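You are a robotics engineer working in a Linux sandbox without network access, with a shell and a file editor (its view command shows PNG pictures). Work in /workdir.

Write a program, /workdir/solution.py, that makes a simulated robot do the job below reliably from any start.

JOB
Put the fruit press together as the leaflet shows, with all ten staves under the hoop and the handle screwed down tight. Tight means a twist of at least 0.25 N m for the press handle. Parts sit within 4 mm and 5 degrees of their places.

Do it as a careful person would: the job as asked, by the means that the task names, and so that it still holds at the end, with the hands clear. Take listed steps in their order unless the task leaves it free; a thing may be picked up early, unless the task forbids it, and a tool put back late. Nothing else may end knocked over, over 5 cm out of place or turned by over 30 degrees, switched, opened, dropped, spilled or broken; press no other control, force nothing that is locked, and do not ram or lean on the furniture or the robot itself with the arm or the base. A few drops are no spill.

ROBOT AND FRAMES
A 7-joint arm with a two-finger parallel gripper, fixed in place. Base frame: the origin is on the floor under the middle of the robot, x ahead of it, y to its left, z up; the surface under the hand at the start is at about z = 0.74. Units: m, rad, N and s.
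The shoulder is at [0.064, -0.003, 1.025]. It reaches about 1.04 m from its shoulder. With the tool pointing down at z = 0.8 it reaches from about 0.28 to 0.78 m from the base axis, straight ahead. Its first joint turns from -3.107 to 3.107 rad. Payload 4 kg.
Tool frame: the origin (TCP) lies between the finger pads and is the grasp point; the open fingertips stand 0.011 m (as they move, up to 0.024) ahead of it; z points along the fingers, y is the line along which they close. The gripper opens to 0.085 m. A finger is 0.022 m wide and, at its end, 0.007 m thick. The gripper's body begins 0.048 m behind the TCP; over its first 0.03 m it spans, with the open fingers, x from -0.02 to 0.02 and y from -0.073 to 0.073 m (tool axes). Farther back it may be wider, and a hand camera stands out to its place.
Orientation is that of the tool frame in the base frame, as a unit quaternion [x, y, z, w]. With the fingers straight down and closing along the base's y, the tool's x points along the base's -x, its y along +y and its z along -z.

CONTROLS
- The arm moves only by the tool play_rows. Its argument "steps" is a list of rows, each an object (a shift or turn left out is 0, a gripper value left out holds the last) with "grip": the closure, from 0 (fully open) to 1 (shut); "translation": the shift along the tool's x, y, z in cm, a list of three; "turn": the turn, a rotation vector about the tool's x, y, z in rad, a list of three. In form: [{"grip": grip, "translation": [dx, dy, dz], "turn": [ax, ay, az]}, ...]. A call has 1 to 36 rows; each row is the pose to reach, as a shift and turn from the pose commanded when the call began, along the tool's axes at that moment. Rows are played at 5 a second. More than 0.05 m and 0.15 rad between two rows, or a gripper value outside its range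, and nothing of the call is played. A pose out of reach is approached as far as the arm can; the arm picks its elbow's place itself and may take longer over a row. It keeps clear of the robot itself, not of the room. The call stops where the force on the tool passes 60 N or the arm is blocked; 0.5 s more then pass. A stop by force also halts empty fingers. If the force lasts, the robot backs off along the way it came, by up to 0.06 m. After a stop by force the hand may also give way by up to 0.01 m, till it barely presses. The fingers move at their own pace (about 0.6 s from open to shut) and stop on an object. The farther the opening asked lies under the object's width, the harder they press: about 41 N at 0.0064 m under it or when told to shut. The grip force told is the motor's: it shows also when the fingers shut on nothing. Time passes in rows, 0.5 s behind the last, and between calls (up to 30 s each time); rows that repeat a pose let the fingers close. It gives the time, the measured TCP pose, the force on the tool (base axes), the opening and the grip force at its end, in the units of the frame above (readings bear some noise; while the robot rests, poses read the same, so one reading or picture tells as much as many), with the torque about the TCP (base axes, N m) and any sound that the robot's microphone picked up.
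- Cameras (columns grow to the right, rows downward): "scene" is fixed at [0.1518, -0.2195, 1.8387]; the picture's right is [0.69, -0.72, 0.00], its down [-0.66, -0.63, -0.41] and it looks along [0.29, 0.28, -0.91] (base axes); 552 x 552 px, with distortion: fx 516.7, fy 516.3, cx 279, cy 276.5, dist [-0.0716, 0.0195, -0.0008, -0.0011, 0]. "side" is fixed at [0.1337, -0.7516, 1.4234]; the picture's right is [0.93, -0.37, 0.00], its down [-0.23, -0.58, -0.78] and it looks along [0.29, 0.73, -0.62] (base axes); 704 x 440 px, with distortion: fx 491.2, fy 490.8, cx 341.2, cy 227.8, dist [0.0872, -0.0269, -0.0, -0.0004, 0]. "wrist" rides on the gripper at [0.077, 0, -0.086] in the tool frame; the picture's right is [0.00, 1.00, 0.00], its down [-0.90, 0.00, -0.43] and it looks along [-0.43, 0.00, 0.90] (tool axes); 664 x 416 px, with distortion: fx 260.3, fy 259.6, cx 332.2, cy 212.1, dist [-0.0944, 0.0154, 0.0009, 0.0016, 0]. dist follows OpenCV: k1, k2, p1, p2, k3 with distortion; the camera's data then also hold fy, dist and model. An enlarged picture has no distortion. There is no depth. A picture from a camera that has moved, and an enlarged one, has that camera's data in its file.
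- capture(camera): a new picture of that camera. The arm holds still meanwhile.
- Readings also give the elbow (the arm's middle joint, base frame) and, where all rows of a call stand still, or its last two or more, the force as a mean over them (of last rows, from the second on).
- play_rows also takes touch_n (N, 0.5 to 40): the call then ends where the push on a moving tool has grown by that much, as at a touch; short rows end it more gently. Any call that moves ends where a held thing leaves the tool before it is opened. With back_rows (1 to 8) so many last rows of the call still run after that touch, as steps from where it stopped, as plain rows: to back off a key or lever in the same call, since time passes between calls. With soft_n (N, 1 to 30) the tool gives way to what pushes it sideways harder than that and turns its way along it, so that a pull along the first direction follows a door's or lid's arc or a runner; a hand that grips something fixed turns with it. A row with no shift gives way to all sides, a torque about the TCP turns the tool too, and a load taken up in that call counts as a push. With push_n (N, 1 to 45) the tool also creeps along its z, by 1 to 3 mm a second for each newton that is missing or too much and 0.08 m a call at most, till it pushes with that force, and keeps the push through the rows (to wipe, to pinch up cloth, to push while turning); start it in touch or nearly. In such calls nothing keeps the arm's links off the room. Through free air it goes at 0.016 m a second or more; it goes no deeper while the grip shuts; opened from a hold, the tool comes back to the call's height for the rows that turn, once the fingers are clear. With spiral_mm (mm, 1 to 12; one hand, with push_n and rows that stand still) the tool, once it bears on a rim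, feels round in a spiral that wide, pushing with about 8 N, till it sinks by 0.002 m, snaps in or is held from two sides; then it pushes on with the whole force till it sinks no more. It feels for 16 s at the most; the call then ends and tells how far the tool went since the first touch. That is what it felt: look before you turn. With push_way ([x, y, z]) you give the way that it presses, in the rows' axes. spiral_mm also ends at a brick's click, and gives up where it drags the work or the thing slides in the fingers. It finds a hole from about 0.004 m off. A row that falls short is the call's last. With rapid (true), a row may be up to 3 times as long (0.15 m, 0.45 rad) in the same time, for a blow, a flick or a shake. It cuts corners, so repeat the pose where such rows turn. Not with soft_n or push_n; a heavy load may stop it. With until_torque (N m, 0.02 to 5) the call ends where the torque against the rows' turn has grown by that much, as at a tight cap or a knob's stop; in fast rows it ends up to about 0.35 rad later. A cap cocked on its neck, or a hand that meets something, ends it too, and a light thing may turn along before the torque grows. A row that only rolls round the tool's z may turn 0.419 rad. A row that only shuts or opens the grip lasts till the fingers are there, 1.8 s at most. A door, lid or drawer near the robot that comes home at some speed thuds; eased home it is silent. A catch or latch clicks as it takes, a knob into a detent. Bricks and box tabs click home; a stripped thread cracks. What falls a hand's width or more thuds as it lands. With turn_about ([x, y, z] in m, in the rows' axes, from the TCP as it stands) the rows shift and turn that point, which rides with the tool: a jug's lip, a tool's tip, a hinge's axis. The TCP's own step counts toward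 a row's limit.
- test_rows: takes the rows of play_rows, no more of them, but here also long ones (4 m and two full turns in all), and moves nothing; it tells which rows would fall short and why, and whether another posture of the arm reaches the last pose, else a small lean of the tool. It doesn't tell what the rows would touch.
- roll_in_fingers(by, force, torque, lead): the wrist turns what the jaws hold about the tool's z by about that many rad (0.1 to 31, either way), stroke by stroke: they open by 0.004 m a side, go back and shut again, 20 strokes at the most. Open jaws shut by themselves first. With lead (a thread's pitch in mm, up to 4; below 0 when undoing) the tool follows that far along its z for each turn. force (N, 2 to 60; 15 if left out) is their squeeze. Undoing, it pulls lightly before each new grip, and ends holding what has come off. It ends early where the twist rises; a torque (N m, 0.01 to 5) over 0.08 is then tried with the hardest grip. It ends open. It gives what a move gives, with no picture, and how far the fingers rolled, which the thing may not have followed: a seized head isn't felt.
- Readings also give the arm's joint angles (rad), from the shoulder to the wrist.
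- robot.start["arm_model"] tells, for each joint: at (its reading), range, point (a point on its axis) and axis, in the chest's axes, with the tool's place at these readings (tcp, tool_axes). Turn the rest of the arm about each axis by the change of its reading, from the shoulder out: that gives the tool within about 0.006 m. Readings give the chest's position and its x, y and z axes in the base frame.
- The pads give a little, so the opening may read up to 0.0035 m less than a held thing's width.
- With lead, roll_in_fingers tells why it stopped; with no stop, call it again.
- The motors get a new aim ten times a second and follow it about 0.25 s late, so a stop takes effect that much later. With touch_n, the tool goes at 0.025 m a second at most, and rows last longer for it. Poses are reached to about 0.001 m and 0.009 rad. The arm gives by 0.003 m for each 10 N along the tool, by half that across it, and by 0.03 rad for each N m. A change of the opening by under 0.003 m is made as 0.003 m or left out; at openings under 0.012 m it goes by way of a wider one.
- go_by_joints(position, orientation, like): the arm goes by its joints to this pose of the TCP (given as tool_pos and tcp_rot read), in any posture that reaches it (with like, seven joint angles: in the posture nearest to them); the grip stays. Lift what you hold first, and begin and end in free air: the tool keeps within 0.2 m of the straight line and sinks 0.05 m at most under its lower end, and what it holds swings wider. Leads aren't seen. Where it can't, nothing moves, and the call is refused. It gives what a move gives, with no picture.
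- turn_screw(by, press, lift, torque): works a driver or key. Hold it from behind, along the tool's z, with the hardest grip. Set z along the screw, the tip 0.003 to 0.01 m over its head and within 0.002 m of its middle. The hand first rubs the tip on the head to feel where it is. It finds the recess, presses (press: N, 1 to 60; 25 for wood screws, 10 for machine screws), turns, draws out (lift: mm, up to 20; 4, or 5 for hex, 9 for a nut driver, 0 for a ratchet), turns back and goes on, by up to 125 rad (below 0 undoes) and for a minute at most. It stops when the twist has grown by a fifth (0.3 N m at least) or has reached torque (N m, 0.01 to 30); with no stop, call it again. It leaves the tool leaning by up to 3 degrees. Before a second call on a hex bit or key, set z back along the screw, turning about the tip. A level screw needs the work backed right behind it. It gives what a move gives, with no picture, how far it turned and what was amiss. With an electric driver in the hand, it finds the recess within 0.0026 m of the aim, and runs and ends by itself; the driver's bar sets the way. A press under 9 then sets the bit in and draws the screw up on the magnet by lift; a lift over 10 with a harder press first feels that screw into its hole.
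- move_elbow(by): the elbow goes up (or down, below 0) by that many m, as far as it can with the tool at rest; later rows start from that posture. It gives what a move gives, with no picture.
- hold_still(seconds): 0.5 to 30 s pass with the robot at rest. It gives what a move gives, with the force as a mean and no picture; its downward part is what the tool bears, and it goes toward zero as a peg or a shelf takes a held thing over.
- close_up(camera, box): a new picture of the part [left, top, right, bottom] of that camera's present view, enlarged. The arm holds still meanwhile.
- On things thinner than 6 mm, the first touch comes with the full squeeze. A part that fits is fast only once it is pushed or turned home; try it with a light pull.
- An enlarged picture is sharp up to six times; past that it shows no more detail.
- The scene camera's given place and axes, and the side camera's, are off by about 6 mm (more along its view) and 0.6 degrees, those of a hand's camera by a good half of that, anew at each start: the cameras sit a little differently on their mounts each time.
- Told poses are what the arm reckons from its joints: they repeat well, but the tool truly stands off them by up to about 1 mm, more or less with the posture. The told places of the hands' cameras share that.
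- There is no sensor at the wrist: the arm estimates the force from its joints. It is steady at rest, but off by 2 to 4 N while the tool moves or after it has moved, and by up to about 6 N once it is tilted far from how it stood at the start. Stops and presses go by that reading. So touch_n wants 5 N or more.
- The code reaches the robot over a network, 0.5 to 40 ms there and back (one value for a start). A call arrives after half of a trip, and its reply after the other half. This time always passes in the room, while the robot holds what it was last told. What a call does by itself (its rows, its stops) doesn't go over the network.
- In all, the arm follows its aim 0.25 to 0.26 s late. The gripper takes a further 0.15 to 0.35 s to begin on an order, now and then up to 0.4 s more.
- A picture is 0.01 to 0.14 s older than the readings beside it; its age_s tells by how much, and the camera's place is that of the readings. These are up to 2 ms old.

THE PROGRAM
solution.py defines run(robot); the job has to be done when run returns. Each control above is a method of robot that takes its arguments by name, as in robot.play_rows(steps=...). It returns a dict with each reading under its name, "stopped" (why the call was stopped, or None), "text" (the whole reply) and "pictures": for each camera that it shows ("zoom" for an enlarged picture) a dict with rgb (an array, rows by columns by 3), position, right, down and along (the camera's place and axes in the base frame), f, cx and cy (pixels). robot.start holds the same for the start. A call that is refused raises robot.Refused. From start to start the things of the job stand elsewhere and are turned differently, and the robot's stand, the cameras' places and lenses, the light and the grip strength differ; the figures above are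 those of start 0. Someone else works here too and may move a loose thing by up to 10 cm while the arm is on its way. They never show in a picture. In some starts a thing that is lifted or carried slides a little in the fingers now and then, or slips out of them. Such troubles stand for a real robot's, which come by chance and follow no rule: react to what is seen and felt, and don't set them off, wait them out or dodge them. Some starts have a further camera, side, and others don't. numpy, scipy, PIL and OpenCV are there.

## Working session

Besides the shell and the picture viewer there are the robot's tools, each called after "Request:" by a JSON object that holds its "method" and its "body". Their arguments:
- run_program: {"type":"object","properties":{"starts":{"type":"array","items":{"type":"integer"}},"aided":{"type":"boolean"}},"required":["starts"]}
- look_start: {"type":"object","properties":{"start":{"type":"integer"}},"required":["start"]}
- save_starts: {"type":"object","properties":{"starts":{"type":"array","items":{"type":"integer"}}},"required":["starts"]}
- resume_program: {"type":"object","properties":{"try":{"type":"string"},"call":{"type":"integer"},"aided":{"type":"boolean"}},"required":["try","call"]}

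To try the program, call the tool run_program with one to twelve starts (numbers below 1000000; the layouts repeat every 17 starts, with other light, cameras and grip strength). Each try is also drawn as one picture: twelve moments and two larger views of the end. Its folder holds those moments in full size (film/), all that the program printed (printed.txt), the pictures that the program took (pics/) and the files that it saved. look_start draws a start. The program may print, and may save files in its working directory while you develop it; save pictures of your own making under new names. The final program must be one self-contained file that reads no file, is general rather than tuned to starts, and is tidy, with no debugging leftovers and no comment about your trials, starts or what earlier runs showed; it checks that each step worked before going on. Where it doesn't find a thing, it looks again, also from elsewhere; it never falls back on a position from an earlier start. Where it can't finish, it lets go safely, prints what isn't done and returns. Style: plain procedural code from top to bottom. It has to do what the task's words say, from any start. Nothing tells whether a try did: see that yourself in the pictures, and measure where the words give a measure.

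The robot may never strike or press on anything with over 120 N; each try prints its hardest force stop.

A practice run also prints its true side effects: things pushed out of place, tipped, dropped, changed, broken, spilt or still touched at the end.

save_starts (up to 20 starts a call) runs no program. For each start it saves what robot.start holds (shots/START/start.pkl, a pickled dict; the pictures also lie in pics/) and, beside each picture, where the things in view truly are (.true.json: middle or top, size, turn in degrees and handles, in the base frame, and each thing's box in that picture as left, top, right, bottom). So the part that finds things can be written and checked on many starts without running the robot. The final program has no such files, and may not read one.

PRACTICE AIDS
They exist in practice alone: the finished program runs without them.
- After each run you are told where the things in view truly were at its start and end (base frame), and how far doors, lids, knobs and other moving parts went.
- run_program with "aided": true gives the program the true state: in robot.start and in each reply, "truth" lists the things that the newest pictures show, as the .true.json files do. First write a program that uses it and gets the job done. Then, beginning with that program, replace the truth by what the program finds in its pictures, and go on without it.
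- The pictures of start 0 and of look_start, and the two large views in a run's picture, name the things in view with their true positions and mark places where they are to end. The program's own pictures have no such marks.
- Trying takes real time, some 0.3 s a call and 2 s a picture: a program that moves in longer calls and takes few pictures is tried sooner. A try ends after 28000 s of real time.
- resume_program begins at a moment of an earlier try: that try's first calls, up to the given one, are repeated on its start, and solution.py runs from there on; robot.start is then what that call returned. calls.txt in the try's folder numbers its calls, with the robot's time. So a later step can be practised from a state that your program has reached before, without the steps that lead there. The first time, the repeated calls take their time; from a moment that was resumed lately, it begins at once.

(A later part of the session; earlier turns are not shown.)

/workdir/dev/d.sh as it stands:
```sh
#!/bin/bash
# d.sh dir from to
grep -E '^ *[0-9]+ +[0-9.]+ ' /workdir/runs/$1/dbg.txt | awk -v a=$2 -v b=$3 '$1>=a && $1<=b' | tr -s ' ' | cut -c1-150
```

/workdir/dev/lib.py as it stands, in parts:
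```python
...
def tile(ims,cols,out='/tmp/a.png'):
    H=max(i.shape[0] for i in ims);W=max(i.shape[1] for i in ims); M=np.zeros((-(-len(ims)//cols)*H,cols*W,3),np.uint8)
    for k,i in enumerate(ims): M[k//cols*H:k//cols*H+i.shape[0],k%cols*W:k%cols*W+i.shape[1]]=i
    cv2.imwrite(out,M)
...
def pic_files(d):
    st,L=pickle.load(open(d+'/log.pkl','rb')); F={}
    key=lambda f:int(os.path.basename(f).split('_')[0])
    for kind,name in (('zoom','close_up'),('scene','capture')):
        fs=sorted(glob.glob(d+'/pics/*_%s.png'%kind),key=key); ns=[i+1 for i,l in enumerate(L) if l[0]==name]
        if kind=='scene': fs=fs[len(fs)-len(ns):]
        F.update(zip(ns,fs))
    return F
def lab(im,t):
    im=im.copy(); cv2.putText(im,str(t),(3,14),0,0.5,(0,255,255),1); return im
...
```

Request:
{"method": "run_program", "body": {"starts": [110,111,112,113,114,115], "aided": true}}

```text
start 110: the program ran to its end; ended at 916 s after 538 calls; force stops 0; side effects: none; picture: runs/018_start110/film.png
truly, at the start (base frame, m): oak stave middle [0.519, 0.218, 0.787], turned -90.0 degrees; oak stave middle [0.67, 0.376, 0.787], turned -20.0 degrees; oak stave middle [0.636, 0.187, 0.787], turned 23.0 degrees; oak stave middle [0.516, 0.505, 0.787], turned 16.0 degrees; oak stave middle [0.476, 0.134, 0.787], turned 35.0 degrees; oak stave middle [0.587, 0.136, 0.787], turned -8.0 degrees; oak stave middle [0.279, 0.096, 0.787], turned 78.0 degrees; oak stave middle [0.376, 0.231, 0.787], turned -148.0 degrees; oak stave middle [0.726, 0.323, 0.787], turned -88.0 degrees; oak stave middle [0.635, 0.415, 0.787], turned 10.0 degrees; drain plate middle [0.493, -0.289, 0.749], turned -84.0 degrees; pressing disc middle [0.75, -0.214, 0.754], turned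 -90.0 degrees; pressure block middle [0.4, 0.514, 0.752], turned -49.0 degrees; pressure block middle [0.725, 0.575, 0.752], turned 18.0 degrees; basket hoop middle [0.776, -0.021, 0.749], turned 153.0 degrees; thrust collar middle [0.726, -0.344, 0.746], turned -118.0 degrees
truly, at the end (base frame, m): oak stave middle [0.522, 0.066, 0.83], turned -90.0 degrees; oak stave middle [0.585, -0.021, 0.83], turned -18.0 degrees; oak stave middle [0.522, -0.065, 0.831], turned 90.0 degrees; oak stave middle [0.459, 0.02, 0.83], turned -18.0 degrees; oak stave middle [0.459, -0.02, 0.83], turned 18.0 degrees; oak stave middle [0.483, 0.053, 0.83], turned -54.0 degrees; oak stave middle [0.484, -0.053, 0.831], turned 55.0 degrees; oak stave middle [0.561, 0.053, 0.83], turned -126.0 degrees; oak stave middle [0.585, 0.02, 0.83], turned -162.0 degrees; oak stave middle [0.56, -0.054, 0.83], turned -54.0 degrees; drain plate middle [0.521, 0.0, 0.808], turned -90.0 degrees; pressing disc middle [0.522, 0.0, 0.831], turned -107.0 degrees; pressure block middle [0.522, 0.0, 0.857], turned -18.0 degrees; pressure block middle [0.522, 0.0, 0.881], turned -12.0 degrees; basket hoop middle [0.523, 0.0, 0.873], turned 152.0 degrees; thrust collar middle [0.523, 0.0, 0.899], turned -88.0 degrees
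Setback: the drain plate has slipped from the grip.
Setback: the pressing disc has slipped from the grip.
Setback: the pressing disc has slipped from the grip.
Setback: the stave has slipped from the grip.
Setback: the stave has slipped from the grip.
The press is put together and its handle is tight.
real 2096 cpu 246 MB 343

start 111: the program ran to its end; ended at 1456 s after 860 calls; force stops 0; side effects: none; picture: runs/018_start111/film.png
truly, at the start (base frame, m): oak stave middle [0.587, 0.2, 0.787], turned -4.0 degrees; oak stave middle [0.699, 0.477, 0.787], turned 119.0 degrees; oak stave middle [0.683, 0.245, 0.787], turned 85.0 degrees; oak stave middle [0.525, 0.598, 0.787], turned 114.0 degrees; oak stave middle [0.673, 0.529, 0.787], turned 6.0 degrees; oak stave middle [0.42, 0.566, 0.787], turned 68.0 degrees; oak stave middle [0.705, 0.286, 0.787], turned 23.0 degrees; oak stave middle [0.416, 0.666, 0.787], turned -4.0 degrees; oak stave middle [0.687, 0.184, 0.787], turned -31.0 degrees; oak stave middle [0.632, 0.259, 0.787], turned -124.0 degrees; drain plate middle [0.346, -0.128, 0.749], turned -3.0 degrees; pressing disc middle [0.635, -0.169, 0.754], turned -87.0 degrees; pressure block middle [0.371, 0.273, 0.752], turned 73.0 degrees; pressure block middle [0.35, 0.518, 0.752], turned 14.0 degrees; basket hoop middle [0.766, 0.057, 0.749], turned 174.0 degrees; thrust collar middle [0.499, -0.137, 0.746], turned -77.0 degrees
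truly, at the end (base frame, m): oak stave middle [0.483, 0.103, 0.83], turned -54.0 degrees; oak stave middle [0.561, 0.104, 0.83], turned 54.0 degrees; oak stave middle [0.522, -0.016, 0.831], turned 90.0 degrees; oak stave middle [0.561, -0.003, 0.83], turned 126.0 degrees; oak stave middle [0.585, 0.029, 0.83], turned -18.0 degrees; oak stave middle [0.584, 0.071, 0.83], turned 18.0 degrees; oak stave middle [0.459, 0.03, 0.83], turned 18.0 degrees; oak stave middle [0.459, 0.07, 0.83], turned -18.0 degrees; oak stave middle [0.483, -0.003, 0.83], turned 54.0 degrees; oak stave middle [0.522, 0.116, 0.83], turned -90.0 degrees; drain plate middle [0.523, 0.05, 0.808], turned -3.0 degrees; pressing disc middle [0.522, 0.05, 0.831], turned -61.0 degrees; pressure block middle [0.523, 0.05, 0.857], turned 49.0 degrees; pressure block middle [0.522, 0.049, 0.881], turned 12.0 degrees; basket hoop middle [0.522, 0.05, 0.873], turned 175.0 degrees; thrust collar middle [0.522, 0.05, 0.899], turned 115.0 degrees
Setback: the pressing disc has slipped from the grip.
Setback: the pressing disc has slipped from the grip.
Setback: the pressing disc has slipped from the grip.
Setback: the block is not where it was seen.
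Setback: the block has slipped from the grip.
Setback: the stave has slipped from the grip.
Setback: the stave has slipped from the grip.
Setback: the stave has slipped from the grip.
Setback: the stave has slipped from the grip.
Setback: the collar has slipped from the grip.
Setback: the collar has slipped from the grip.
The press is put together and its handle is tight.
real 2936 cpu 365 MB 354

start 112: the program ran to its end; ended at 1058 s after 617 calls; force stops 0; side effects: none; picture: runs/018_start112/film.png
truly, at the start (base frame, m): oak stave middle [0.398, 0.187, 0.787], turned 116.0 degrees; oak stave middle [0.398, 0.058, 0.787], turned -66.0 degrees; oak stave middle [0.404, 0.404, 0.787], turned -118.0 degrees; oak stave middle [0.699, -0.076, 0.787], turned -94.0 degrees; oak stave middle [0.649, 0.056, 0.787], turned 176.0 degrees; oak stave middle [0.793, -0.062, 0.787], turned 18.0 degrees; oak stave middle [0.399, -0.023, 0.787], turned 153.0 degrees; oak stave middle [0.682, 0.249, 0.787], turned -143.0 degrees; oak stave middle [0.6, 0.019, 0.787], turned 33.0 degrees; oak stave middle [0.373, -0.076, 0.787], turned 9.0 degrees; drain plate middle [0.34, -0.35, 0.749], turned 157.0 degrees; pressing disc middle [0.559, -0.336, 0.754], turned 176.0 degrees; pressure block middle [0.341, 0.356, 0.752], turned 88.0 degrees; pressure block middle [0.694, 0.424, 0.752], turned 101.0 degrees; basket hoop middle [0.792, -0.228, 0.749], turned -88.0 degrees; thrust collar middle [0.523, -0.539, 0.746], turned -128.0 degrees
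truly, at the end (base frame, m): oak stave middle [0.484, -0.203, 0.83], turned 54.0 degrees; oak stave middle [0.459, -0.13, 0.831], turned -18.0 degrees; oak stave middle [0.522, -0.216, 0.83], turned -90.0 degrees; oak stave middle [0.522, -0.084, 0.83], turned -90.0 degrees; oak stave middle [0.561, -0.096, 0.83], turned -126.0 degrees; oak stave middle [0.585, -0.171, 0.83], turned 162.0 degrees; oak stave middle [0.483, -0.097, 0.831], turned 126.0 degrees; oak stave middle [0.46, -0.17, 0.831], turned -162.0 degrees; oak stave middle [0.56, -0.203, 0.83], turned 126.0 degrees; oak stave middle [0.584, -0.129, 0.83], turned 18.0 degrees; drain plate middle [0.522, -0.15, 0.808], turned 157.0 degrees; pressing disc middle [0.522, -0.15, 0.831], turned 176.0 degrees; pressure block middle [0.523, -0.15, 0.857], turned 76.0 degrees; pressure block middle [0.523, -0.15, 0.881], turned 61.0 degrees; basket hoop middle [0.523, -0.15, 0.873], turned -55.0 degrees; thrust collar middle [0.522, -0.15, 0.899], turned -144.0 degrees
Setback: the drain plate has slipped from the grip.
Setback: the block has slipped from the grip.
Setback: the stave has slipped from the grip.
Setback: the stave has slipped from the grip.
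Setback: the stave is not where it was drawn to.
Setback: the stave has slipped from the grip.
The press is put together and its handle is tight.
real 2289 cpu 280 MB 335

start 113: the program ran to its end; ended at 792 s after 481 calls; force stops 0; side effects: none; picture: runs/018_start113/film.png
truly, at the start (base frame, m): oak stave middle [0.525, -0.045, 0.787], turned -82.0 degrees; oak stave middle [0.604, 0.362, 0.787], turned -173.0 degrees; oak stave middle [0.39, 0.285, 0.787], turned -19.0 degrees; oak stave middle [0.57, 0.321, 0.787], turned 100.0 degrees; oak stave middle [0.412, 0.337, 0.787], turned -120.0 degrees; oak stave middle [0.368, -0.038, 0.787], turned -101.0 degrees; oak stave middle [0.703, -0.055, 0.787], turned -31.0 degrees; oak stave middle [0.444, -0.135, 0.787], turned 102.0 degrees; oak stave middle [0.463, 0.048, 0.787], turned -180.0 degrees; oak stave middle [0.779, -0.084, 0.787], turned -177.0 degrees; drain plate middle [0.557, -0.402, 0.749], turned -142.0 degrees; pressing disc middle [0.598, -0.554, 0.754], turned 0.0 degrees; pressure block middle [0.62, 0.441, 0.752], turned 109.0 degrees; pressure block middle [0.353, 0.193, 0.752], turned -22.0 degrees; basket hoop middle [0.875, -0.239, 0.749], turned 33.0 degrees; thrust collar middle [0.73, -0.388, 0.746], turned -19.0 degrees
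truly, at the end (base frame, m): oak stave middle [0.534, -0.252, 0.831], turned -126.0 degrees; oak stave middle [0.611, -0.253, 0.83], turned 126.0 degrees; oak stave middle [0.509, -0.18, 0.83], turned -18.0 degrees; oak stave middle [0.533, -0.147, 0.83], turned 126.0 degrees; oak stave middle [0.611, -0.147, 0.83], turned -126.0 degrees; oak stave middle [0.572, -0.134, 0.83], turned -90.0 degrees; oak stave middle [0.572, -0.266, 0.83], turned -90.0 degrees; oak stave middle [0.509, -0.22, 0.83], turned 18.0 degrees; oak stave middle [0.635, -0.179, 0.83], turned -162.0 degrees; oak stave middle [0.635, -0.221, 0.83], turned 162.0 degrees; drain plate middle [0.573, -0.201, 0.808], turned -142.0 degrees; pressing disc middle [0.573, -0.2, 0.831], turned 0.0 degrees; pressure block middle [0.572, -0.201, 0.881], turned 64.0 degrees; pressure block middle [0.571, -0.2, 0.857], turned -69.0 degrees; basket hoop middle [0.572, -0.2, 0.873], turned 33.0 degrees; thrust collar middle [0.573, -0.2, 0.899], turned -7.0 degrees
Setback: the stave has slipped from the grip.
Setback: the stave has slipped from the grip.
Setback: the collar has slipped from the grip.
The press is put together and its handle is tight.
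real 1791 cpu 155 MB 330

start 114: the program ran to its end; ended at 1054 s after 607 calls; force stops 0; side effects: none; picture: runs/018_start114/film.png
truly, at the start (base frame, m): oak stave middle [0.443, 0.398, 0.787], turned -124.0 degrees; oak stave middle [0.412, 0.292, 0.787], turned -32.0 degrees; oak stave middle [0.499, 0.103, 0.787], turned -22.0 degrees; oak stave middle [0.377, 0.196, 0.787], turned -97.0 degrees; oak stave middle [0.493, 0.169, 0.787], turned 12.0 degrees; oak stave middle [0.316, 0.027, 0.787], turned 132.0 degrees; oak stave middle [0.671, 0.365, 0.787], turned -152.0 degrees; oak stave middle [0.761, 0.158, 0.787], turned 65.0 degrees; oak stave middle [0.48, 0.478, 0.787], turned 98.0 degrees; oak stave middle [0.416, 0.157, 0.787], turned -106.0 degrees; drain plate middle [0.493, -0.297, 0.749], turned 58.0 degrees; pressing disc middle [0.725, -0.311, 0.754], turned -176.0 degrees; pressure block middle [0.346, 0.436, 0.752], turned 39.0 degrees; pressure block middle [0.652, 0.458, 0.752], turned 93.0 degrees; basket hoop middle [0.84, -0.109, 0.749], turned -138.0 degrees; thrust collar middle [0.463, -0.41, 0.746], turned 79.0 degrees
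truly, at the end (base frame, m): oak stave middle [0.611, -0.047, 0.83], turned -126.0 degrees; oak stave middle [0.533, -0.047, 0.83], turned -53.0 degrees; oak stave middle [0.572, -0.166, 0.83], turned -90.0 degrees; oak stave middle [0.572, -0.034, 0.831], turned -90.0 degrees; oak stave middle [0.634, -0.079, 0.83], turned 18.0 degrees; oak stave middle [0.509, -0.08, 0.83], turned 162.0 degrees; oak stave middle [0.635, -0.121, 0.83], turned 162.0 degrees; oak stave middle [0.611, -0.154, 0.83], turned 126.0 degrees; oak stave middle [0.509, -0.12, 0.83], turned 18.0 degrees; oak stave middle [0.533, -0.154, 0.83], turned -126.0 degrees; drain plate middle [0.571, -0.1, 0.808], turned 62.0 degrees; pressing disc middle [0.572, -0.1, 0.831], turned -176.0 degrees; pressure block middle [0.572, -0.1, 0.881], turned -77.0 degrees; pressure block middle [0.573, -0.1, 0.857], turned 34.0 degrees; basket hoop middle [0.572, -0.1, 0.873], turned 161.0 degrees; thrust collar middle [0.573, -0.1, 0.899], turned 106.0 degrees
Setback: the drain plate has slipped from the grip.
Setback: the block has slipped from the grip.
Setback: the stave has slipped from the grip.
Setback: the stave has slipped from the grip.
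Setback: the stave has slipped from the grip.
Setback: the stave has slipped from the grip.
The press is put together and its handle is tight.
real 2327 cpu 250 MB 375

start 115: the program ran to its end; ended at 870 s after 444 calls; force stops 0; side effects: none; picture: runs/018_start115/film.png
truly, at the start (base frame, m): oak stave middle [0.76, -0.088, 0.787], turned 135.0 degrees; oak stave middle [0.352, 0.22, 0.787], turned -153.0 degrees; oak stave middle [0.561, -0.124, 0.787], turned -9.0 degrees; oak stave middle [0.717, 0.287, 0.787], turned 158.0 degrees; oak stave middle [0.724, 0.021, 0.787], turned -18.0 degrees; oak stave middle [0.671, 0.096, 0.787], turned -88.0 degrees; oak stave middle [0.588, 0.251, 0.787], turned -98.0 degrees; oak stave middle [0.31, -0.083, 0.787], turned 6.0 degrees; oak stave middle [0.782, 0.097, 0.787], turned -152.0 degrees; oak stave middle [0.766, -0.135, 0.787], turned -111.0 degrees; drain plate middle [0.384, -0.515, 0.749], turned -53.0 degrees; pressing disc middle [0.728, -0.552, 0.754], turned -5.0 degrees; pressure block middle [0.457, 0.087, 0.752], turned -162.0 degrees; pressure block middle [0.617, 0.356, 0.752], turned 124.0 degrees; basket hoop middle [0.896, -0.343, 0.749], turned 146.0 degrees; thrust collar middle [0.362, -0.279, 0.746], turned 14.0 degrees
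truly, at the end (base frame, m): oak stave middle [0.76, -0.088, 0.787], turned 135.0 degrees; oak stave middle [0.352, 0.22, 0.787], turned -153.0 degrees; oak stave middle [0.561, -0.124, 0.787], turned -9.0 degrees; oak stave middle [0.717, 0.287, 0.787], turned 158.0 degrees; oak stave middle [0.724, 0.021, 0.787], turned -18.0 degrees; oak stave middle [0.322, -0.401, 0.787], turned -120.0 degrees; oak stave middle [0.541, 0.341, 0.787], turned 121.0 degrees; oak stave middle [0.308, -0.02, 0.756], turned 29.0 degrees; oak stave middle [0.782, 0.097, 0.787], turned -152.0 degrees; oak stave middle [0.766, -0.135, 0.787], turned -111.0 degrees; drain plate middle [0.572, -0.301, 0.808], turned -52.0 degrees; pressing disc middle [0.572, -0.3, 0.831], turned -5.0 degrees; pressure block middle [0.572, -0.3, 0.857], turned 155.0 degrees; pressure block middle [0.573, -0.3, 0.881], turned 72.0 degrees; basket hoop middle [0.896, -0.343, 0.749], turned 146.0 degrees; thrust collar middle [0.362, -0.279, 0.746], turned 14.0 degrees
Setback: the block has slipped from the grip.
Setback: the stave has slipped from the grip.
Setback: the stave has slipped from the grip.
Setback: the stave is not where it was drawn to.
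Setback: the stave has slipped from the grip.
Setback: the stave has slipped from the grip.
Not done: fit stave, fit stave, fit stave, fit stave, fit stave, fit stave, fit stave, fit stave, fit stave, fit stave, fit hoop, fit collar, fit handle, tighten handle
real 1738 cpu 279 MB 431
```

```bash
cd /workdir/dev; for s in 111 115; do echo == $s; ./d.sh 018_start$s 0 9999 | grep -E 'INJECT|TROUBLE|drag|touch|plan .*\[' | cut -c1-130; done; for s in 110 112 113 114; do echo == $s; ./d.sh 018_start$s 0 9999 | grep -E 'INJECT|TROUBLE|drag|touch' | cut -c1-130; done
```

```text
== 111
 65 129.8 TROUBLE the pressing disc has slipped from the grip [ 0.633 -0.1683 0.9376] 0.0016 None
105 199.7 INJECT pressing disc 1 1 15 [0.6309, -0.1687, 0.9885] None
106 202.8 TROUBLE the pressing disc has slipped from the grip [ 0.631 -0.1689 0.9886] 0.0 None
146 269.3 INJECT pressing disc 1 5 15 [0.5914, -0.0674, 0.9885] thud
147 273.8 TROUBLE the pressing disc has slipped from the grip [ 0.5922 -0.0663 0.9874] 0.0 None
199 359.6 TROUBLE the block is not where it was seen [0.369 0.2731 0.8088] 0.0628 None
251 443.1 TROUBLE the block has slipped from the grip [0.3476 0.5177 0.9406] 0.0216 None
307 527.3 INJECT stave 1 2 15 [0.6553, 0.1755, 1.0432] thud
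308 530.5 TROUBLE the stave has slipped from the grip [0.6549 0.1747 1.0434] 0.0 None
346 608.8 drag stave [0.6443 0.1187 0.7572] [-0.5563 -0.8309 -0.0001] [0.0554 0.023 0. ] 0.0
348 627.1 touch [ 0.0964 0.2831 -2.6161] [-1.1, 0.6, -0.6]
349 630.9 dragged [56.0964 23.0831 -2.7161] [-3.2, -1.6, 7.2]
352 633.5 forced drag True [0.7003 0.142 0.7572]
352 633.5 plan stave [0.36 0.38 0.74] 1.8 lean 0.6 0.97 gap 0.0 width 0.012
411 730.4 INJECT stave 1 17 20 [0.514, 0.1069, 1.0434] thud
412 736.3 TROUBLE the stave has slipped from the grip [0.514 0.107 1.0434] 0.0 None
546 946.3 plan stave [0.36 0.38 0.74] 0.65 lean 0.4 0.4 gap 0.0 width 0.032
581 1001.6 plan stave [0.36 0.38 0.74] 0.86 lean 0.2 0.2 gap 0.0 width 0.032
591 1016.7 INJECT stave 3 11 20 [0.3628, 0.3813, 0.8773] None
592 1021.4 TROUBLE the stave has slipped from the grip [0.3628 0.3812 0.8771] 0.0 None
625 1084.8 plan stave [0.32 0.46 0.74] 1.23 lean 0.7 0.87 gap 0.0 width 0.032
650 1130.8 TROUBLE the stave has slipped from the grip [0.3198 0.4599 1.0098] 0.0 thud, thud
683 1192.3 plan stave [0.3782 0.3518 0.746 ] 0.3 lean 0.0 0.0 gap 0.0 width 0.032
701 1222.0 plan stave [0.36 0.24 0.74] 1.32 lean 0.8 0.77 gap 0.0 width 0.032
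759 1317.4 TROUBLE the collar has slipped from the grip [ 0.4964 -0.1369 0.8056] 0.0 None
799 1377.3 TROUBLE the collar has slipped from the grip [ 0.4957 -0.1373 0.9507] 0.0 thud
== 115
102 184.7 INJECT block 3 0 3 [0.5698, -0.3001, 0.9516] None
103 187.9 TROUBLE the block has slipped from the grip [ 0.5698 -0.3001 0.9517] 0.0 None
141 247.9 INJECT stave 2 0 3 [0.5311, -0.3519, 0.9931] thud
142 250.4 TROUBLE the stave has slipped from the grip [ 0.5311 -0.3519 0.9931] 0.0 None
212 396.5 TROUBLE the stave has slipped from the grip [0.6297 0.1282 1.0427] 0.0 thud
265 516.1 drag stave [0.5238 0.5826 0.7618] [-0.0003 1. 0.0056] [-0.0424 -0.0424 0. ] 0.3000000000000005
267 527.8 touch [-0.4094 -0.4279 -0.4936] [0.6, 0.2, 0.2]
268 531.5 dragged [-41.4094 -41.7279 -39.8936] [2.3, 1.8, 3.0]
271 534.1 TROUBLE the stave is not where it was drawn to [0.4775 0.5337 0.8137] 0.0848 None
356 718.4 plan stave [ 0.32 -0.4 0.7392] 0.69 lean 0.29 0.4 gap 0.0 width 0.012
372 743.8 plan stave [0.46 0.3 0.7392] 1.45 lean 0.59 0.97 gap 0.0 width 0.012
380 758.7 TROUBLE the stave has slipped from the grip [0.5077 0.2033 0.9344] 0.0 None
413 818.0 plan stave [0.54 0.34 0.7392] 1.97 lean 0.57 0.97 gap 0.0 width 0.032
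438 862.2 INJECT stave 1 6 18 [0.4118, -0.1718, 1.0427] thud
439 866.9 TROUBLE the stave has slipped from the grip [ 0.4118 -0.1717 1.0426] 0.0 None
== 110
 48 91.0 INJECT drain plate 1 2 16 [0.4847, -0.2957, 0.9899] thud
 49 94.0 TROUBLE the drain plate has slipped from the grip [ 0.4846 -0.2959 0.9896] 0.0 None
106 211.6 INJECT pressing disc 0 3 6 [0.7403, -0.2117, 0.8138] None
107 214.9 TROUBLE the pressing disc has slipped from the grip [ 0.7402 -0.2118 0.8136] 0.0 None
147 284.1 INJECT pressing disc 1 4 17 [0.6513, -0.1873, 0.9899] thud
148 287.9 TROUBLE the pressing disc has slipped from the grip [ 0.6514 -0.1877 0.9898] 0.0 None
259 472.0 INJECT stave 3 2 18 [0.4822, 0.0533, 0.9645] None
260 475.0 TROUBLE the stave has slipped from the grip [0.4822 0.0533 0.9645] 0.0 None
366 638.4 INJECT stave 3 1 18 [0.5596, 0.0534, 0.9708] None
367 641.1 TROUBLE the stave has slipped from the grip [0.5595 0.0536 0.971 ] 0.0 None
== 112
 47 89.6 INJECT drain plate 0 1 6 [0.3316, -0.3514, 0.7972] None
 48 92.4 TROUBLE the drain plate has slipped from the grip [ 0.3316 -0.3513 0.7971] 0.0 None
144 278.7 INJECT block 3 0 3 [0.5205, -0.1493, 0.9534] None
145 281.9 TROUBLE the block has slipped from the grip [ 0.5205 -0.1493 0.9534] 0.0 None
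213 381.3 INJECT stave 0 2 6 [0.3972, 0.0587, 0.8746] None
214 384.1 TROUBLE the stave has slipped from the grip [0.3975 0.0589 0.8735] 0.0 None
262 459.4 INJECT stave 1 0 15 [0.3969, 0.0595, 1.0105] None
263 461.8 TROUBLE the stave has slipped from the grip [0.397 0.0596 1.0103] 0.0 None
297 524.9 drag stave [0.4538 0.0847 0.7547] [ 0.9913 -0.1315 0.0098] [ 0.0424 -0.0424 0. ] 0.0
299 539.0 touch [-0.4875 -0.0193 -9.0796] [1.1, 0.2, 0.8]
300 542.7 dragged [ 42.1125 -41.7193 -18.4796] [-2.3, 3.0, 7.5]
303 545.3 TROUBLE the stave is not where it was drawn to [0.4681 0.046 0.8226] 0.0852 None
360 650.0 INJECT stave 1 12 20 [0.5197, -0.1113, 1.0445] thud, thud
361 656.8 TROUBLE the stave has slipped from the grip [ 0.5195 -0.1104 1.0444] 0.0 None
== 113
202 344.1 INJECT stave 1 5 20 [0.4865, 0.269, 1.0436] thud
203 349.6 TROUBLE the stave has slipped from the grip [0.4865 0.269 1.0436] 0.0 None
236 410.9 drag stave [0.4659 0.3068 0.7557] [-0.8897 0.4565 0. ] [-0.0554 0.023 0. ] 0.0
238 422.2 touch [ 0.2215 0.6625 -0.5895] [-0.2, 0.1, 0.3]
239 425.9 dragged [-52.5785 23.3625 -0.5895] [1.5, -0.6, 7.5]
242 428.5 forced drag True [0.4104 0.3286 0.7557]
302 526.4 INJECT stave 0 3 6 [0.6036, 0.3612, 0.8738] None
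303 529.4 TROUBLE the stave has slipped from the grip [0.6036 0.3612 0.8738] 0.0 None
432 726.8 INJECT collar 2 0 3 [0.5685, -0.1981, 0.9498] None
433 729.5 TROUBLE the collar has slipped from the grip [ 0.5685 -0.1981 0.95 ] 0.0 None
== 114
 49 93.2 INJECT drain plate 2 0 3 [0.5635, -0.1012, 0.9559] thud
 50 96.6 TROUBLE the drain plate has slipped from the grip [ 0.5635 -0.1012 0.9559] 0.0 None
103 185.2 INJECT block 1 15 20 [0.5819, 0.0158, 0.9899] thud
104 192.7 TROUBLE the block has slipped from the grip [0.5817 0.0148 0.9897] 0.0 None
150 264.1 drag block [0.5628 0.1214 0.7521] [0. 0. 1.] [-0. -0.06 0. ] 0.0
152 278.2 touch [ 0.3279 -0.4189 -0.9554] [-1.2, -1.7, 2.9]
153 281.9 dragged [ 1.1279 -60.7189 -0.8554] [-1.6, -0.7, 7.8]
228 401.1 TROUBLE the stave has slipped from the grip [0.3173 0.0257 0.8732] 0.0 None
325 557.8 INJECT stave 2 0 1 [0.5703, -0.1658, 0.995] thud
326 560.5 TROUBLE the stave has slipped from the grip [ 0.5703 -0.1657 0.995 ] 0.0 None
412 691.4 INJECT stave 1 16 20 [0.6356, -0.1214, 1.0429] thud
413 697.1 TROUBLE the stave has slipped from the grip [ 0.6355 -0.1217 1.043 ] 0.0 None
491 863.6 INJECT stave 0 0 6 [0.6315, -0.0421, 0.9272] None
492 866.3 TROUBLE the stave has slipped from the grip [ 0.6318 -0.0421 0.927 ] 0.0 None
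```

```bash
cd /workdir/dev && ./d.sh 018_start115 142 440 | grep -vE 'held|over|down|grip |panshift|rack|hoop 0|handle 0|collar 0' | cut -c1-125
```

```text
171 275.5 stave 0.093 [0.89 0.89 0.86 0.85 0.84 0.83 0.82 0.82 0.79 0.47 0.43 0.42]
171 275.5 is_at stave 0.42 4.3
171 275.5 is_at stave 0.42 4.3
171 275.5 is_at stave 0.42 3.5
171 275.5 is_at stave 0.42 3.5
171 275.5 is_at stave 0.44 3.1
171 275.5 is_at stave 0.44 3.1
171 275.5 is_at stave 0.42 2.5
171 275.5 is_at stave 0.42 2.5
171 275.5 is_at stave 0.41 4.9
171 275.5 is_at stave 0.41 4.9
171 275.5 stave 0.093 [0.43 0.42 0.29 0.26 0.22]
171 275.5 fallen stave [0.62 0.56 0.47 0.55 0.51 0.51 0.49 0.47 0.49 0.42 0.45 0.6 0.42 0.46]
171 275.5 stave 0.012 [0.46 0.35 0.35 0.32 0.22]
171 275.5 stave 0.032 [0.61 0.5 0.49 0.48 0.42]
176 315.6 confirm stave [0.537 0.5764 0.768 ] [0.7812 0.0589 0.6215] False 0.6 0.45
176 315.6 confirm stave [0.5371 0.5804 0.766 ] [0.8592 0.0993 0.5019] False 0.58 0.38
176 315.6 confirm stave [0.5267 0.5901 0.7552] [-0. 1. 0.] True 0.61 0.43
180 322.8 confirm stave [0.5663 0.5433 0.7675] [0.0087 0.9989 0.046 ] False 0.62 0.59
180 322.8 confirm stave [0.5651 0.5475 0.7555] [ 0.5012 -0.8638 0.0507] False 0.56 0.41
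180 322.8 confirm stave [0.5644 0.5546 0.749 ] [ 0.8906 -0.4508 0.0604] False 0.55 0.43
184 329.5 confirm stave [0.7188 0.5801 0.7989] [ 0.5735 -0.664 0.4798] False 0.6 0.36
184 329.5 confirm stave [0.7221 0.583 0.7926] [-0.5849 0.6629 0.4673] False 0.61 0.32
197 351.3 fallen stave [0.49 0.36 0.62 0.59 0.39 0.58 0.6 0.47 0.43 0.52 0.31 0.37 0.29 0.38]
197 351.3 stave 0.012 [0.47 0.47 0.38 0.26]
197 351.3 stave 0.032 [0.47 0.33 0.3 0.3 0.26]
201 372.7 confirm stave [ 0.5409 -0.0348 0.7775] [-0.8811 0.1523 0.4478] False 0.62 0.2
201 372.7 confirm stave [ 0.5405 -0.0165 0.8025] [ 0.8682 -0.0884 0.4883] False 0.59 0.24
201 372.7 confirm stave [ 0.5408 -0.0128 0.7877] [ 0.7783 -0.2155 0.5897] False 0.58 0.27
201 372.7 confirm stave [ 0.542 -0.037 0.7732] [ 0.8643 -0.0273 0.5022] False 0.6 0.17
205 381.4 confirm stave [ 0.5952 -0.0154 0.7962] [-0.7233 -0.2142 0.6564] False 0.6 0.49
205 381.4 world saved
205 381.4 plan stave press 0.07 lean 0.0 0.0 gap 0.0 width 0.012
208 388.8 pick stave [0.586 0.2517 0.7392] [-0.1648 -0.5231 0. ] 0.98
241 422.8 stave 0.093 [0.88 0.86 0.86 0.84 0.82 0.82 0.82 0.81 0.51 0.46 0.46 0.45]
241 422.8 is_at stave 0.37 0.7
241 422.8 is_at stave 0.37 0.7
241 422.8 is_at stave 0.44 3.2
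241 422.8 is_at stave 0.44 3.2
241 422.8 is_at stave 0.46 2.9
241 422.8 is_at stave 0.46 2.9
241 422.8 is_at stave 0.39 1.8
241 422.8 is_at stave 0.39 1.8
241 422.8 is_at stave 0.44 2.7
241 422.8 is_at stave 0.44 2.7
241 422.8 stave 0.093 [0.51 0.46 0.46 0.45 0.45 0.42 0.35]
241 422.8 fallen stave [0.83 0.83 0.83 0.64 0.65 0.53 0.37 0.4 0.43 0.43 0.47 0.45 0.39 0.52]
241 422.8 stave 0.012 [0.45 0.44 0.41 0.37 0.36 0.31 0.27]
241 422.8 stave 0.032 [0.77 0.59 0.58 0.53 0.52 0.47 0.39]
245 460.5 confirm stave [0.5235 0.1985 0.7592] [ 0.0003 -1. -0.0041] False 0.83 0.88
245 460.5 confirm stave [0.5235 0.1986 0.7592] [0.0003 1. 0.0026] False 0.83 0.88
245 460.5 confirm stave [0.5235 0.1985 0.7593] [-0.0004 -1. 0.0043] False 0.83 0.88
245 460.5 confirm stave [0.5237 0.1985 0.7594] [-0.0007 0.9999 0.0148] False 0.64 0.88
245 460.5 confirm stave [0.5238 0.198 0.7621] [ 0.0466 -0.9955 0.0824] False 0.65 0.76
245 460.5 confirm stave [0.524 0.1982 0.7552] [-0. 1. 0.] True 0.77 0.72
249 471.9 confirm stave [0.5789 0.7556 0.7552] [-0. 1. 0.] True 0.59 0.27
253 478.8 confirm stave [0.5268 0.5854 0.7552] [-0. 1. 0.] True 0.58 0.48
257 485.6 confirm stave [0.5317 0.595 0.7933] [ 0.3795 -0.7202 0.5808] False 0.6 0.27
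257 485.6 confirm stave [0.5355 0.5868 0.7785] [-0.4248 0.8292 0.3633] False 0.57 0.42
261 494.5 confirm stave [0.5226 0.2 0.7887] [-0.0451 0.9988 0.0187] False 0.58 0.58
261 494.5 fallen stave [0.44 0.61 0.54 0.56 0.45 0.45 0.37 0.45 0.49 0.57 0.36 0.38 0.38 0.44]
261 494.5 stave 0.012 [0.44 0.41 0.37 0.36 0.31]
261 494.5 stave 0.032 [0.59 0.58 0.53 0.47 0.39]
265 516.1 confirm stave [0.5238 0.5826 0.7618] [-0.037 0.9993 0.0056] False 0.65 0.7
265 516.1 confirm stave [0.5266 0.5826 0.7552] [-0. 1. 0.] True 0.58 0.47
265 516.1 world saved
265 516.1 drag stave [0.5238 0.5826 0.7618] [-0.0003 1. 0.0056] [-0.0424 -0.0424 0. ] 0.3000000000000005
267 527.8 touch [-0.4094 -0.4279 -0.4936] [0.6, 0.2, 0.2]
268 531.5 dragged [-41.4094 -41.7279 -39.8936] [2.3, 1.8, 3.0]
271 534.1 TROUBLE the stave is not where it was drawn to [0.4775 0.5337 0.8137] 0.0848 None
299 559.0 stave 0.093 [0.86 0.86 0.86 0.84 0.83 0.82 0.81 0.8 0.53 0.45 0.44 0.42]
299 559.0 is_at stave 0.42 3.0
299 559.0 is_at stave 0.42 3.0
299 559.0 is_at stave 0.49 2.1
299 559.0 is_at stave 0.49 2.1
299 559.0 is_at stave 0.45 3.3
299 559.0 is_at stave 0.45 3.3
299 559.0 is_at stave 0.35 3.3
299 559.0 is_at stave 0.35 3.3
299 559.0 is_at stave 0.38 4.0
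299 559.0 is_at stave 0.38 4.0
299 559.0 stave 0.093 [0.44 0.37 0.37 0.3 0.27 0.23 0.16]
299 559.0 fallen stave [0.55 0.68 0.62 0.77 0.66 0.54 0.45 0.66 0.59 0.67 0.66 0.77 0.67 0.62]
299 559.0 stave 0.012 [0.58 0.51 0.43 0.4 0.37 0.33 0.32]
299 559.0 stave 0.032 [0.7 0.58 0.51 0.48 0.42 0.38 0.36]
303 595.1 confirm stave [0.5231 0.1974 0.7583] [-0.088 0.9961 -0.0111] False 0.77 0.84
303 595.1 confirm stave [0.5233 0.1974 0.7581] [0.0869 0.9962 0.0026] False 0.77 0.86
303 595.1 confirm stave [0.5237 0.1986 0.7587] [-0.0017 1. 0.0054] False 0.72 0.88
303 595.1 confirm stave [0.5249 0.2033 0.7588] [0.2958 0.9551 0.0171] False 0.65 0.66
303 595.1 confirm stave [0.522 0.1981 0.7656] [ 0.0834 -0.9964 0.0156] False 0.64 0.73
303 595.1 confirm stave [0.524 0.1984 0.7552] [-0. 1. 0.] True 0.7 0.71
307 603.5 confirm stave [0.5657 0.5378 0.7642] [ 0.2516 -0.9678 0.0047] False 0.68 0.44
307 603.5 confirm stave [0.5664 0.5422 0.7646] [ 0.127 -0.9912 0.0375] False 0.66 0.54
307 603.5 confirm stave [0.5643 0.5381 0.7638] [ 0.6781 -0.69 0.2531] False 0.59 0.26
307 603.5 confirm stave [0.5655 0.5377 0.7643] [-0.2531 0.9674 -0.0004] False 0.67 0.43
307 603.5 confirm stave [0.5657 0.5378 0.7642] [-0.2527 0.9675 0.0032] False 0.66 0.44
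307 603.5 confirm stave [0.5645 0.5523 0.7518] [-0.5694 0.8203 0.0537] False 0.67 0.44
307 603.5 confirm stave [0.5658 0.5539 0.7452] [-1. 0. 0.] True 0.58 0.44
307 603.5 confirm stave [0.568 0.5464 0.7552] [-0. 1. 0.] True 0.58 0.3
311 610.9 confirm stave [0.5478 0.5812 0.8099] [-0.6798 0.0743 0.7296] False 0.62 0.32
311 610.9 confirm stave [0.5458 0.5817 0.8091] [-0.6934 -0.0129 0.7204] False 0.66 0.33
315 618.0 confirm stave [0.5665 0.5548 0.7465] [0.8787 0.4769 0.0225] False 0.62 0.38
319 624.8 confirm stave [0.5767 0.5616 0.7883] [-0.7554 0.6552 0.0035] False 0.59 0.32
319 624.8 confirm stave [0.5767 0.5619 0.7875] [ 0.7864 -0.6177 0.0108] False 0.58 0.33
319 624.8 confirm stave [0.5767 0.5619 0.7875] [-0.7857 0.6185 0.0084] False 0.57 0.33
319 624.8 fallen stave [0.68 0.66 0.67 0.6 0.56 0.59 0.56 0.66 0.49 0.57 0.41 0.58 0.58 0.44]
319 624.8 stave 0.012 [0.58 0.51 0.37 0.33 0.32]
319 624.8 stave 0.032 [0.58 0.51 0.48 0.42 0.38]
323 645.7 confirm stave [0.5658 0.5382 0.7641] [-0.2211 0.9753 0.0036] False 0.68 0.43
323 645.7 confirm stave [0.5643 0.5451 0.7563] [-0.6072 0.7911 0.0741] False 0.66 0.39
323 645.7 confirm stave [0.5657 0.534 0.7693] [ 0.9072 -0.4207 -0.0001] False 0.67 0.36
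323 645.7 confirm stave [0.5659 0.5459 0.7601] [-0.5385 0.8209 0.1901] False 0.6 0.37
323 645.7 confirm stave [0.5649 0.5523 0.7516] [-0.5768 -0.8141 -0.0669] False 0.66 0.45
323 645.7 confirm stave [0.5661 0.5539 0.7452] [-1. 0. 0.] True 0.58 0.46
323 645.7 confirm stave [0.5682 0.5464 0.7552] [-0. 1. 0.] True 0.58 0.32
327 652.6 confirm stave [0.7089 0.5782 0.8077] [-0.5741 0.7099 0.4079] False 0.57 0.3
327 652.6 confirm stave [0.7251 0.5836 0.7927] [-0.4016 0.7694 0.4967] False 0.56 0.43
327 652.6 confirm stave [0.72 0.5925 0.7959] [-0.5621 0.6895 0.4568] False 0.62 0.41
331 659.6 confirm stave [0.5762 0.5623 0.7865] [-0.8203 -0.572 -0.0045] False 0.58 0.33
331 659.6 confirm stave [0.5762 0.5623 0.7866] [-0.8186 -0.5744 -0.0022] False 0.58 0.33
331 659.6 confirm stave [0.5762 0.5623 0.7866] [ 0.8157 0.5784 -0.0035] False 0.59 0.33
335 666.8 confirm stave [0.546 0.5824 0.8077] [0.7075 0.0118 0.7066] False 0.56 0.34
335 666.8 confirm stave [0.547 0.5756 0.8075] [-0.6947 0.2503 0.6744] False 0.59 0.24
335 666.8 confirm stave [0.5512 0.5838 0.8043] [ 0.7263 -0.0655 0.6842] False 0.56 0.27
335 666.8 confirm stave [0.5512 0.5812 0.7928] [-0.6652 -0.0356 0.7458] False 0.57 0.25
339 673.7 confirm stave [0.7083 0.5661 0.8111] [-0.4393 -0.3895 0.8095] False 0.58 0.38
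352 695.3 fallen stave [0.75 0.74 0.52 0.8 0.9 0.56 0.63 0.55 0.67 0.53 0.32 0.67 0.53 0.46]
352 695.3 stave 0.012 [0.47 0.33 0.23 0.21]
352 695.3 stave 0.032 [0.62 0.48 0.35 0.29 0.24]
356 718.4 confirm stave [ 0.5303 -0.3671 0.8423] [-0.2652 -0.2841 0.9214] False 0.75 0.97
356 718.4 confirm stave [ 0.5304 -0.367 0.8423] [0.2681 0.2829 0.9209] False 0.74 0.96
356 718.4 confirm stave [ 0.5304 -0.367 0.8423] [0.2681 0.2829 0.9209] False 0.8 0.96
356 718.4 confirm stave [ 0.5304 -0.367 0.8423] [0.2681 0.283 0.9209] False 0.9 0.96
356 718.4 confirm stave [ 0.534 -0.3692 0.8417] [0.2771 0.1498 0.9491] False 0.55 0.63
356 718.4 world saved
356 718.4 plan stave [ 0.32 -0.4 0.7392] 0.69 lean 0.29 0.4 gap 0.0 width 0.012
359 724.7 pick stave [ 0.527 -0.3489 0.7985] [ 0.5362 -0.2208 0. ] 0.98
372 743.8 is_at stave 0.89 1.2
372 743.8 plan stave [0.46 0.3 0.7392] 1.45 lean 0.59 0.97 gap 0.0 width 0.012
376 752.0 pick stave [0.477 0.2076 0.7584] [2.5718 0.1458 0. ] 0.91
409 784.9 stave 0.093 [0.87 0.87 0.86 0.86 0.86 0.86 0.82 0.79 0.79 0.43 0.43 0.41]
409 784.9 is_at stave 0.38 2.8
409 784.9 is_at stave 0.38 2.8
409 784.9 is_at stave 0.41 3.6
409 784.9 is_at stave 0.41 3.6
409 784.9 is_at stave 0.43 2.9
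409 784.9 is_at stave 0.43 2.9
409 784.9 is_at stave 0.37 2.6
409 784.9 is_at stave 0.37 2.6
409 784.9 is_at stave 0.36 3.5
409 784.9 is_at stave 0.36 3.5
409 784.9 stave 0.093 [0.41 0.3 0.29 0.27 0.2 ]
409 784.9 fallen stave [0.76 0.79 0.65 0.79 0.72 0.54 0.63 0.65 0.54 0.61 0.52 0.49 0.53 0.52]
409 784.9 stave 0.012 [0.71 0.48 0.39 0.37 0.23]
409 784.9 stave 0.032 [0.6 0.45 0.44 0.44 0.42]
413 818.0 confirm stave [0.5244 0.2229 0.7491] [0.9996 0.0099 0.0275] False 0.76 0.93
413 818.0 confirm stave [0.5244 0.2229 0.7491] [-0.9996 -0.0102 0.026 ] False 0.79 0.92
413 818.0 confirm stave [0.5237 0.2242 0.7532] [ 0.9777 -0.2079 0.0303] False 0.65 0.82
413 818.0 confirm stave [0.5244 0.2229 0.7491] [ 0.9996 -0.0104 -0.0277] False 0.79 0.93
413 818.0 confirm stave [0.5244 0.2229 0.7491] [-0.9996 -0.01 0.0276] False 0.72 0.93
413 818.0 confirm stave [0.5247 0.2226 0.7452] [-1. 0. 0.] True 0.71 0.75
413 818.0 world saved
413 818.0 plan stave [0.54 0.34 0.7392] 1.97 lean 0.57 0.97 gap 0.0 width 0.032
416 826.0 pick stave [0.4776 0.2309 0.7478] [3.3209 0.1767 0. ] 0.88
430 848.4 is_at stave 0.98 1.4
430 848.4 plan stave press 0.28 lean 0.1 0.1 gap 0.0 width 0.012
434 856.9 pick stave [ 0.3084 -0.0818 0.7392] [0.5017 0.7091 0. ] 1.0
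438 862.2 INJECT stave 1 6 18 [0.4118, -0.1718, 1.0427] thud
```

```bash
cd /workdir/dev && ./d.sh 018_start111 411 705 | grep -vE 'held|over|down|grip |panshift|rack|hoop 0|handle 0|collar 0' | cut -c1-125
```

```text
411 730.4 INJECT stave 1 17 20 [0.514, 0.1069, 1.0434] thud
441 761.8 stave 0.093 [0.92 0.91 0.9 0.89 0.88 0.87 0.86 0.72 0.5 0.45 0.42 0.37]
441 761.8 world saved
441 761.8 plan stave press 0.22 lean 0.0 0.0 gap 0.0 width 0.012
445 781.8 pick stave [0.361 0.3813 0.74 ] [-0.5334 -0.1483 0. ] 1.0
459 802.8 is_at stave 1.0 3.2
459 802.8 plan stave press 0.37 lean 0.2 0.2 gap 0.0 width 0.012
463 811.2 pick stave [0.414 0.6664 0.74 ] [-0.156 -0.8344 0. ] 0.98
477 833.8 is_at stave 0.98 2.4
477 833.8 plan stave press 0.46 lean 0.0 0.0 gap 0.0 width 0.012
481 841.6 pick stave [0.7033 0.2861 0.74 ] [-0.1646 0.6907 0. ] 1.0
494 862.0 is_at stave 0.97 1.2
494 862.0 plan stave press 0.04 lean 0.0 0.0 gap 0.0 width 0.012
497 867.0 pick stave [0.6818 0.2449 0.74 ] [-0.7604 0.0615 0. ] 0.98
510 887.2 is_at stave 0.95 1.5
510 887.2 plan stave press 0.32 lean 0.2 0.2 gap 0.0 width 0.012
514 894.8 pick stave [0.5233 0.5982 0.74 ] [-0.5433 -0.4578 0. ] 0.97
528 917.0 is_at stave 1.0 2.1
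528 917.0 plan stave press 0.69 lean 0.3 0.3 gap 0.0 width 0.012
532 924.5 pick stave [0.6977 0.4771 0.74 ] [-0.6642 -0.2517 0. ] 0.97
546 946.3 is_at stave 0.97 2.4
546 946.3 plan stave [0.36 0.38 0.74] 0.65 lean 0.4 0.4 gap 0.0 width 0.032
550 952.9 pick stave [0.672 0.5291 0.74 ] [-0.7772 -0.2676 0. ] 1.0
563 973.8 is_at stave 0.99 0.7
563 973.8 plan stave press 0.23 lean 0.0 0.0 gap 0.0 width 0.012
567 980.0 pick stave [0.36 0.38 0.74] [ 0.1912 -0.0789 0. ] 0.96
581 1001.6 is_at stave 0.98 3.0
581 1001.6 plan stave [0.36 0.38 0.74] 0.86 lean 0.2 0.2 gap 0.0 width 0.032
584 1005.6 pick stave [0.5213 0.1632 0.74 ] [-0.8567 -0.8077 0. ] 0.95
591 1016.7 INJECT stave 3 11 20 [0.3628, 0.3813, 0.8773] None
621 1046.9 stave 0.093 [0.52 0.38 0.31 0.23 0.19]
621 1046.9 is_at stave 0.44 1.5
621 1046.9 is_at stave 0.44 1.5
621 1046.9 stave 0.093 [0.52 0.38 0.31 0.23 0.19]
621 1046.9 fallen stave [0.78 0.77 0.72 0.74 0.77 0.5 0.48 0.5 0.45 0.45 0.39 0.43 0.45 0.45]
621 1046.9 stave 0.012 [0.77 0.44 0.41 0.3 0.27]
621 1046.9 stave 0.032 [0.5 0.42 0.4 0.39 0.24]
625 1084.8 confirm stave [0.3448 0.3163 0.7477] [ 1. -0.0096 0.0028] False 0.78 0.95
625 1084.8 confirm stave [0.3448 0.3163 0.7477] [ 0.9999 -0.0097 0.0026] False 0.77 0.95
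625 1084.8 confirm stave [0.3451 0.3152 0.7572] [ 0.9981 -0.0609 -0.007 ] False 0.72 0.89
625 1084.8 confirm stave [0.3451 0.3152 0.7571] [-0.9984 -0.0555 0.0067] False 0.74 0.88
625 1084.8 confirm stave [0.3448 0.3163 0.7477] [-0.9999 0.0098 0.0031] False 0.77 0.96
625 1084.8 confirm stave [0.345 0.3164 0.746 ] [-1. 0. 0.] True 0.77 0.84
625 1084.8 world saved
625 1084.8 plan stave [0.32 0.46 0.74] 1.23 lean 0.7 0.87 gap 0.0 width 0.032
629 1095.5 pick stave [0.3396 0.2691 0.7476] [-0.2513 2.2784 0. ] 1.0
642 1117.5 is_at stave 1.0 0.8
642 1117.5 plan stave press 0.24 lean 0.0 0.0 gap 0.0 width 0.012
646 1123.6 pick stave [0.32 0.46 0.74] [-0.6175 0.1005 0. ] 1.0
679 1155.8 stave 0.093 [0.56 0.41 0.29 0.26 0.22]
679 1155.8 is_at stave 0.41 4.3
679 1155.8 is_at stave 0.41 4.3
679 1155.8 stave 0.093 [0.56 0.41 0.29 0.26 0.22]
679 1155.8 fallen stave [0.84 0.83 0.85 0.84 0.79 0.49 0.59 0.48 0.58 0.54 0.47 0.53 0.46 0.42]
679 1155.8 stave 0.012 [0.84 0.39 0.39 0.39 0.35]
679 1155.8 stave 0.032 [0.58 0.43 0.4 0.39 0.28]
683 1192.3 confirm stave [0.3126 0.542 0.7471] [ 0.9999 -0.0158 -0.0009] False 0.84 0.92
683 1192.3 confirm stave [0.3126 0.542 0.7471] [-0.9999 0.0162 -0.0014] False 0.83 0.92
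683 1192.3 confirm stave [0.3126 0.542 0.7471] [ 0.9999 -0.0169 -0.0012] False 0.85 0.92
683 1192.3 confirm stave [0.3126 0.542 0.7471] [-0.9999 0.016 -0.0012] False 0.84 0.92
683 1192.3 confirm stave [0.3128 0.5425 0.7507] [-0.9936 0.0596 0.0962] False 0.79 0.82
683 1192.3 confirm stave [0.3127 0.5422 0.746 ] [-1. 0. 0.] True 0.84 0.88
683 1192.3 world saved
683 1192.3 plan stave [0.3782 0.3518 0.746 ] 0.3 lean 0.0 0.0 gap 0.0 width 0.032
687 1200.4 pick stave [0.3141 0.4947 0.746 ] [-0.3448 -0.6904 0. ] 0.99
701 1222.0 is_at stave 0.93 2.0
701 1222.0 plan stave [0.36 0.24 0.74] 1.32 lean 0.8 0.77 gap 0.0 width 0.032
705 1232.7 pick stave [0.3782 0.3518 0.746 ] [0.0825 0.5137 0. ] 0.88
```

```bash
cd /workdir/dev && cat > /tmp/p10.py <<'EOF'
exec(open('/workdir/dev/lib.py').read())
d='/workdir/runs/018_start115'; F=pic_files(d)
ims=[lab(cv2.resize(cv2.imread(F[k]),None,fx=.6,fy=.6),k) for k in [k for k in sorted(F) if 'zoom' in F[k] and (262<=k<=271 or 186<=k<=197)]]
tile(ims,3)
EOF
python3 /tmp/p10.py
```

```text
(no output)
```

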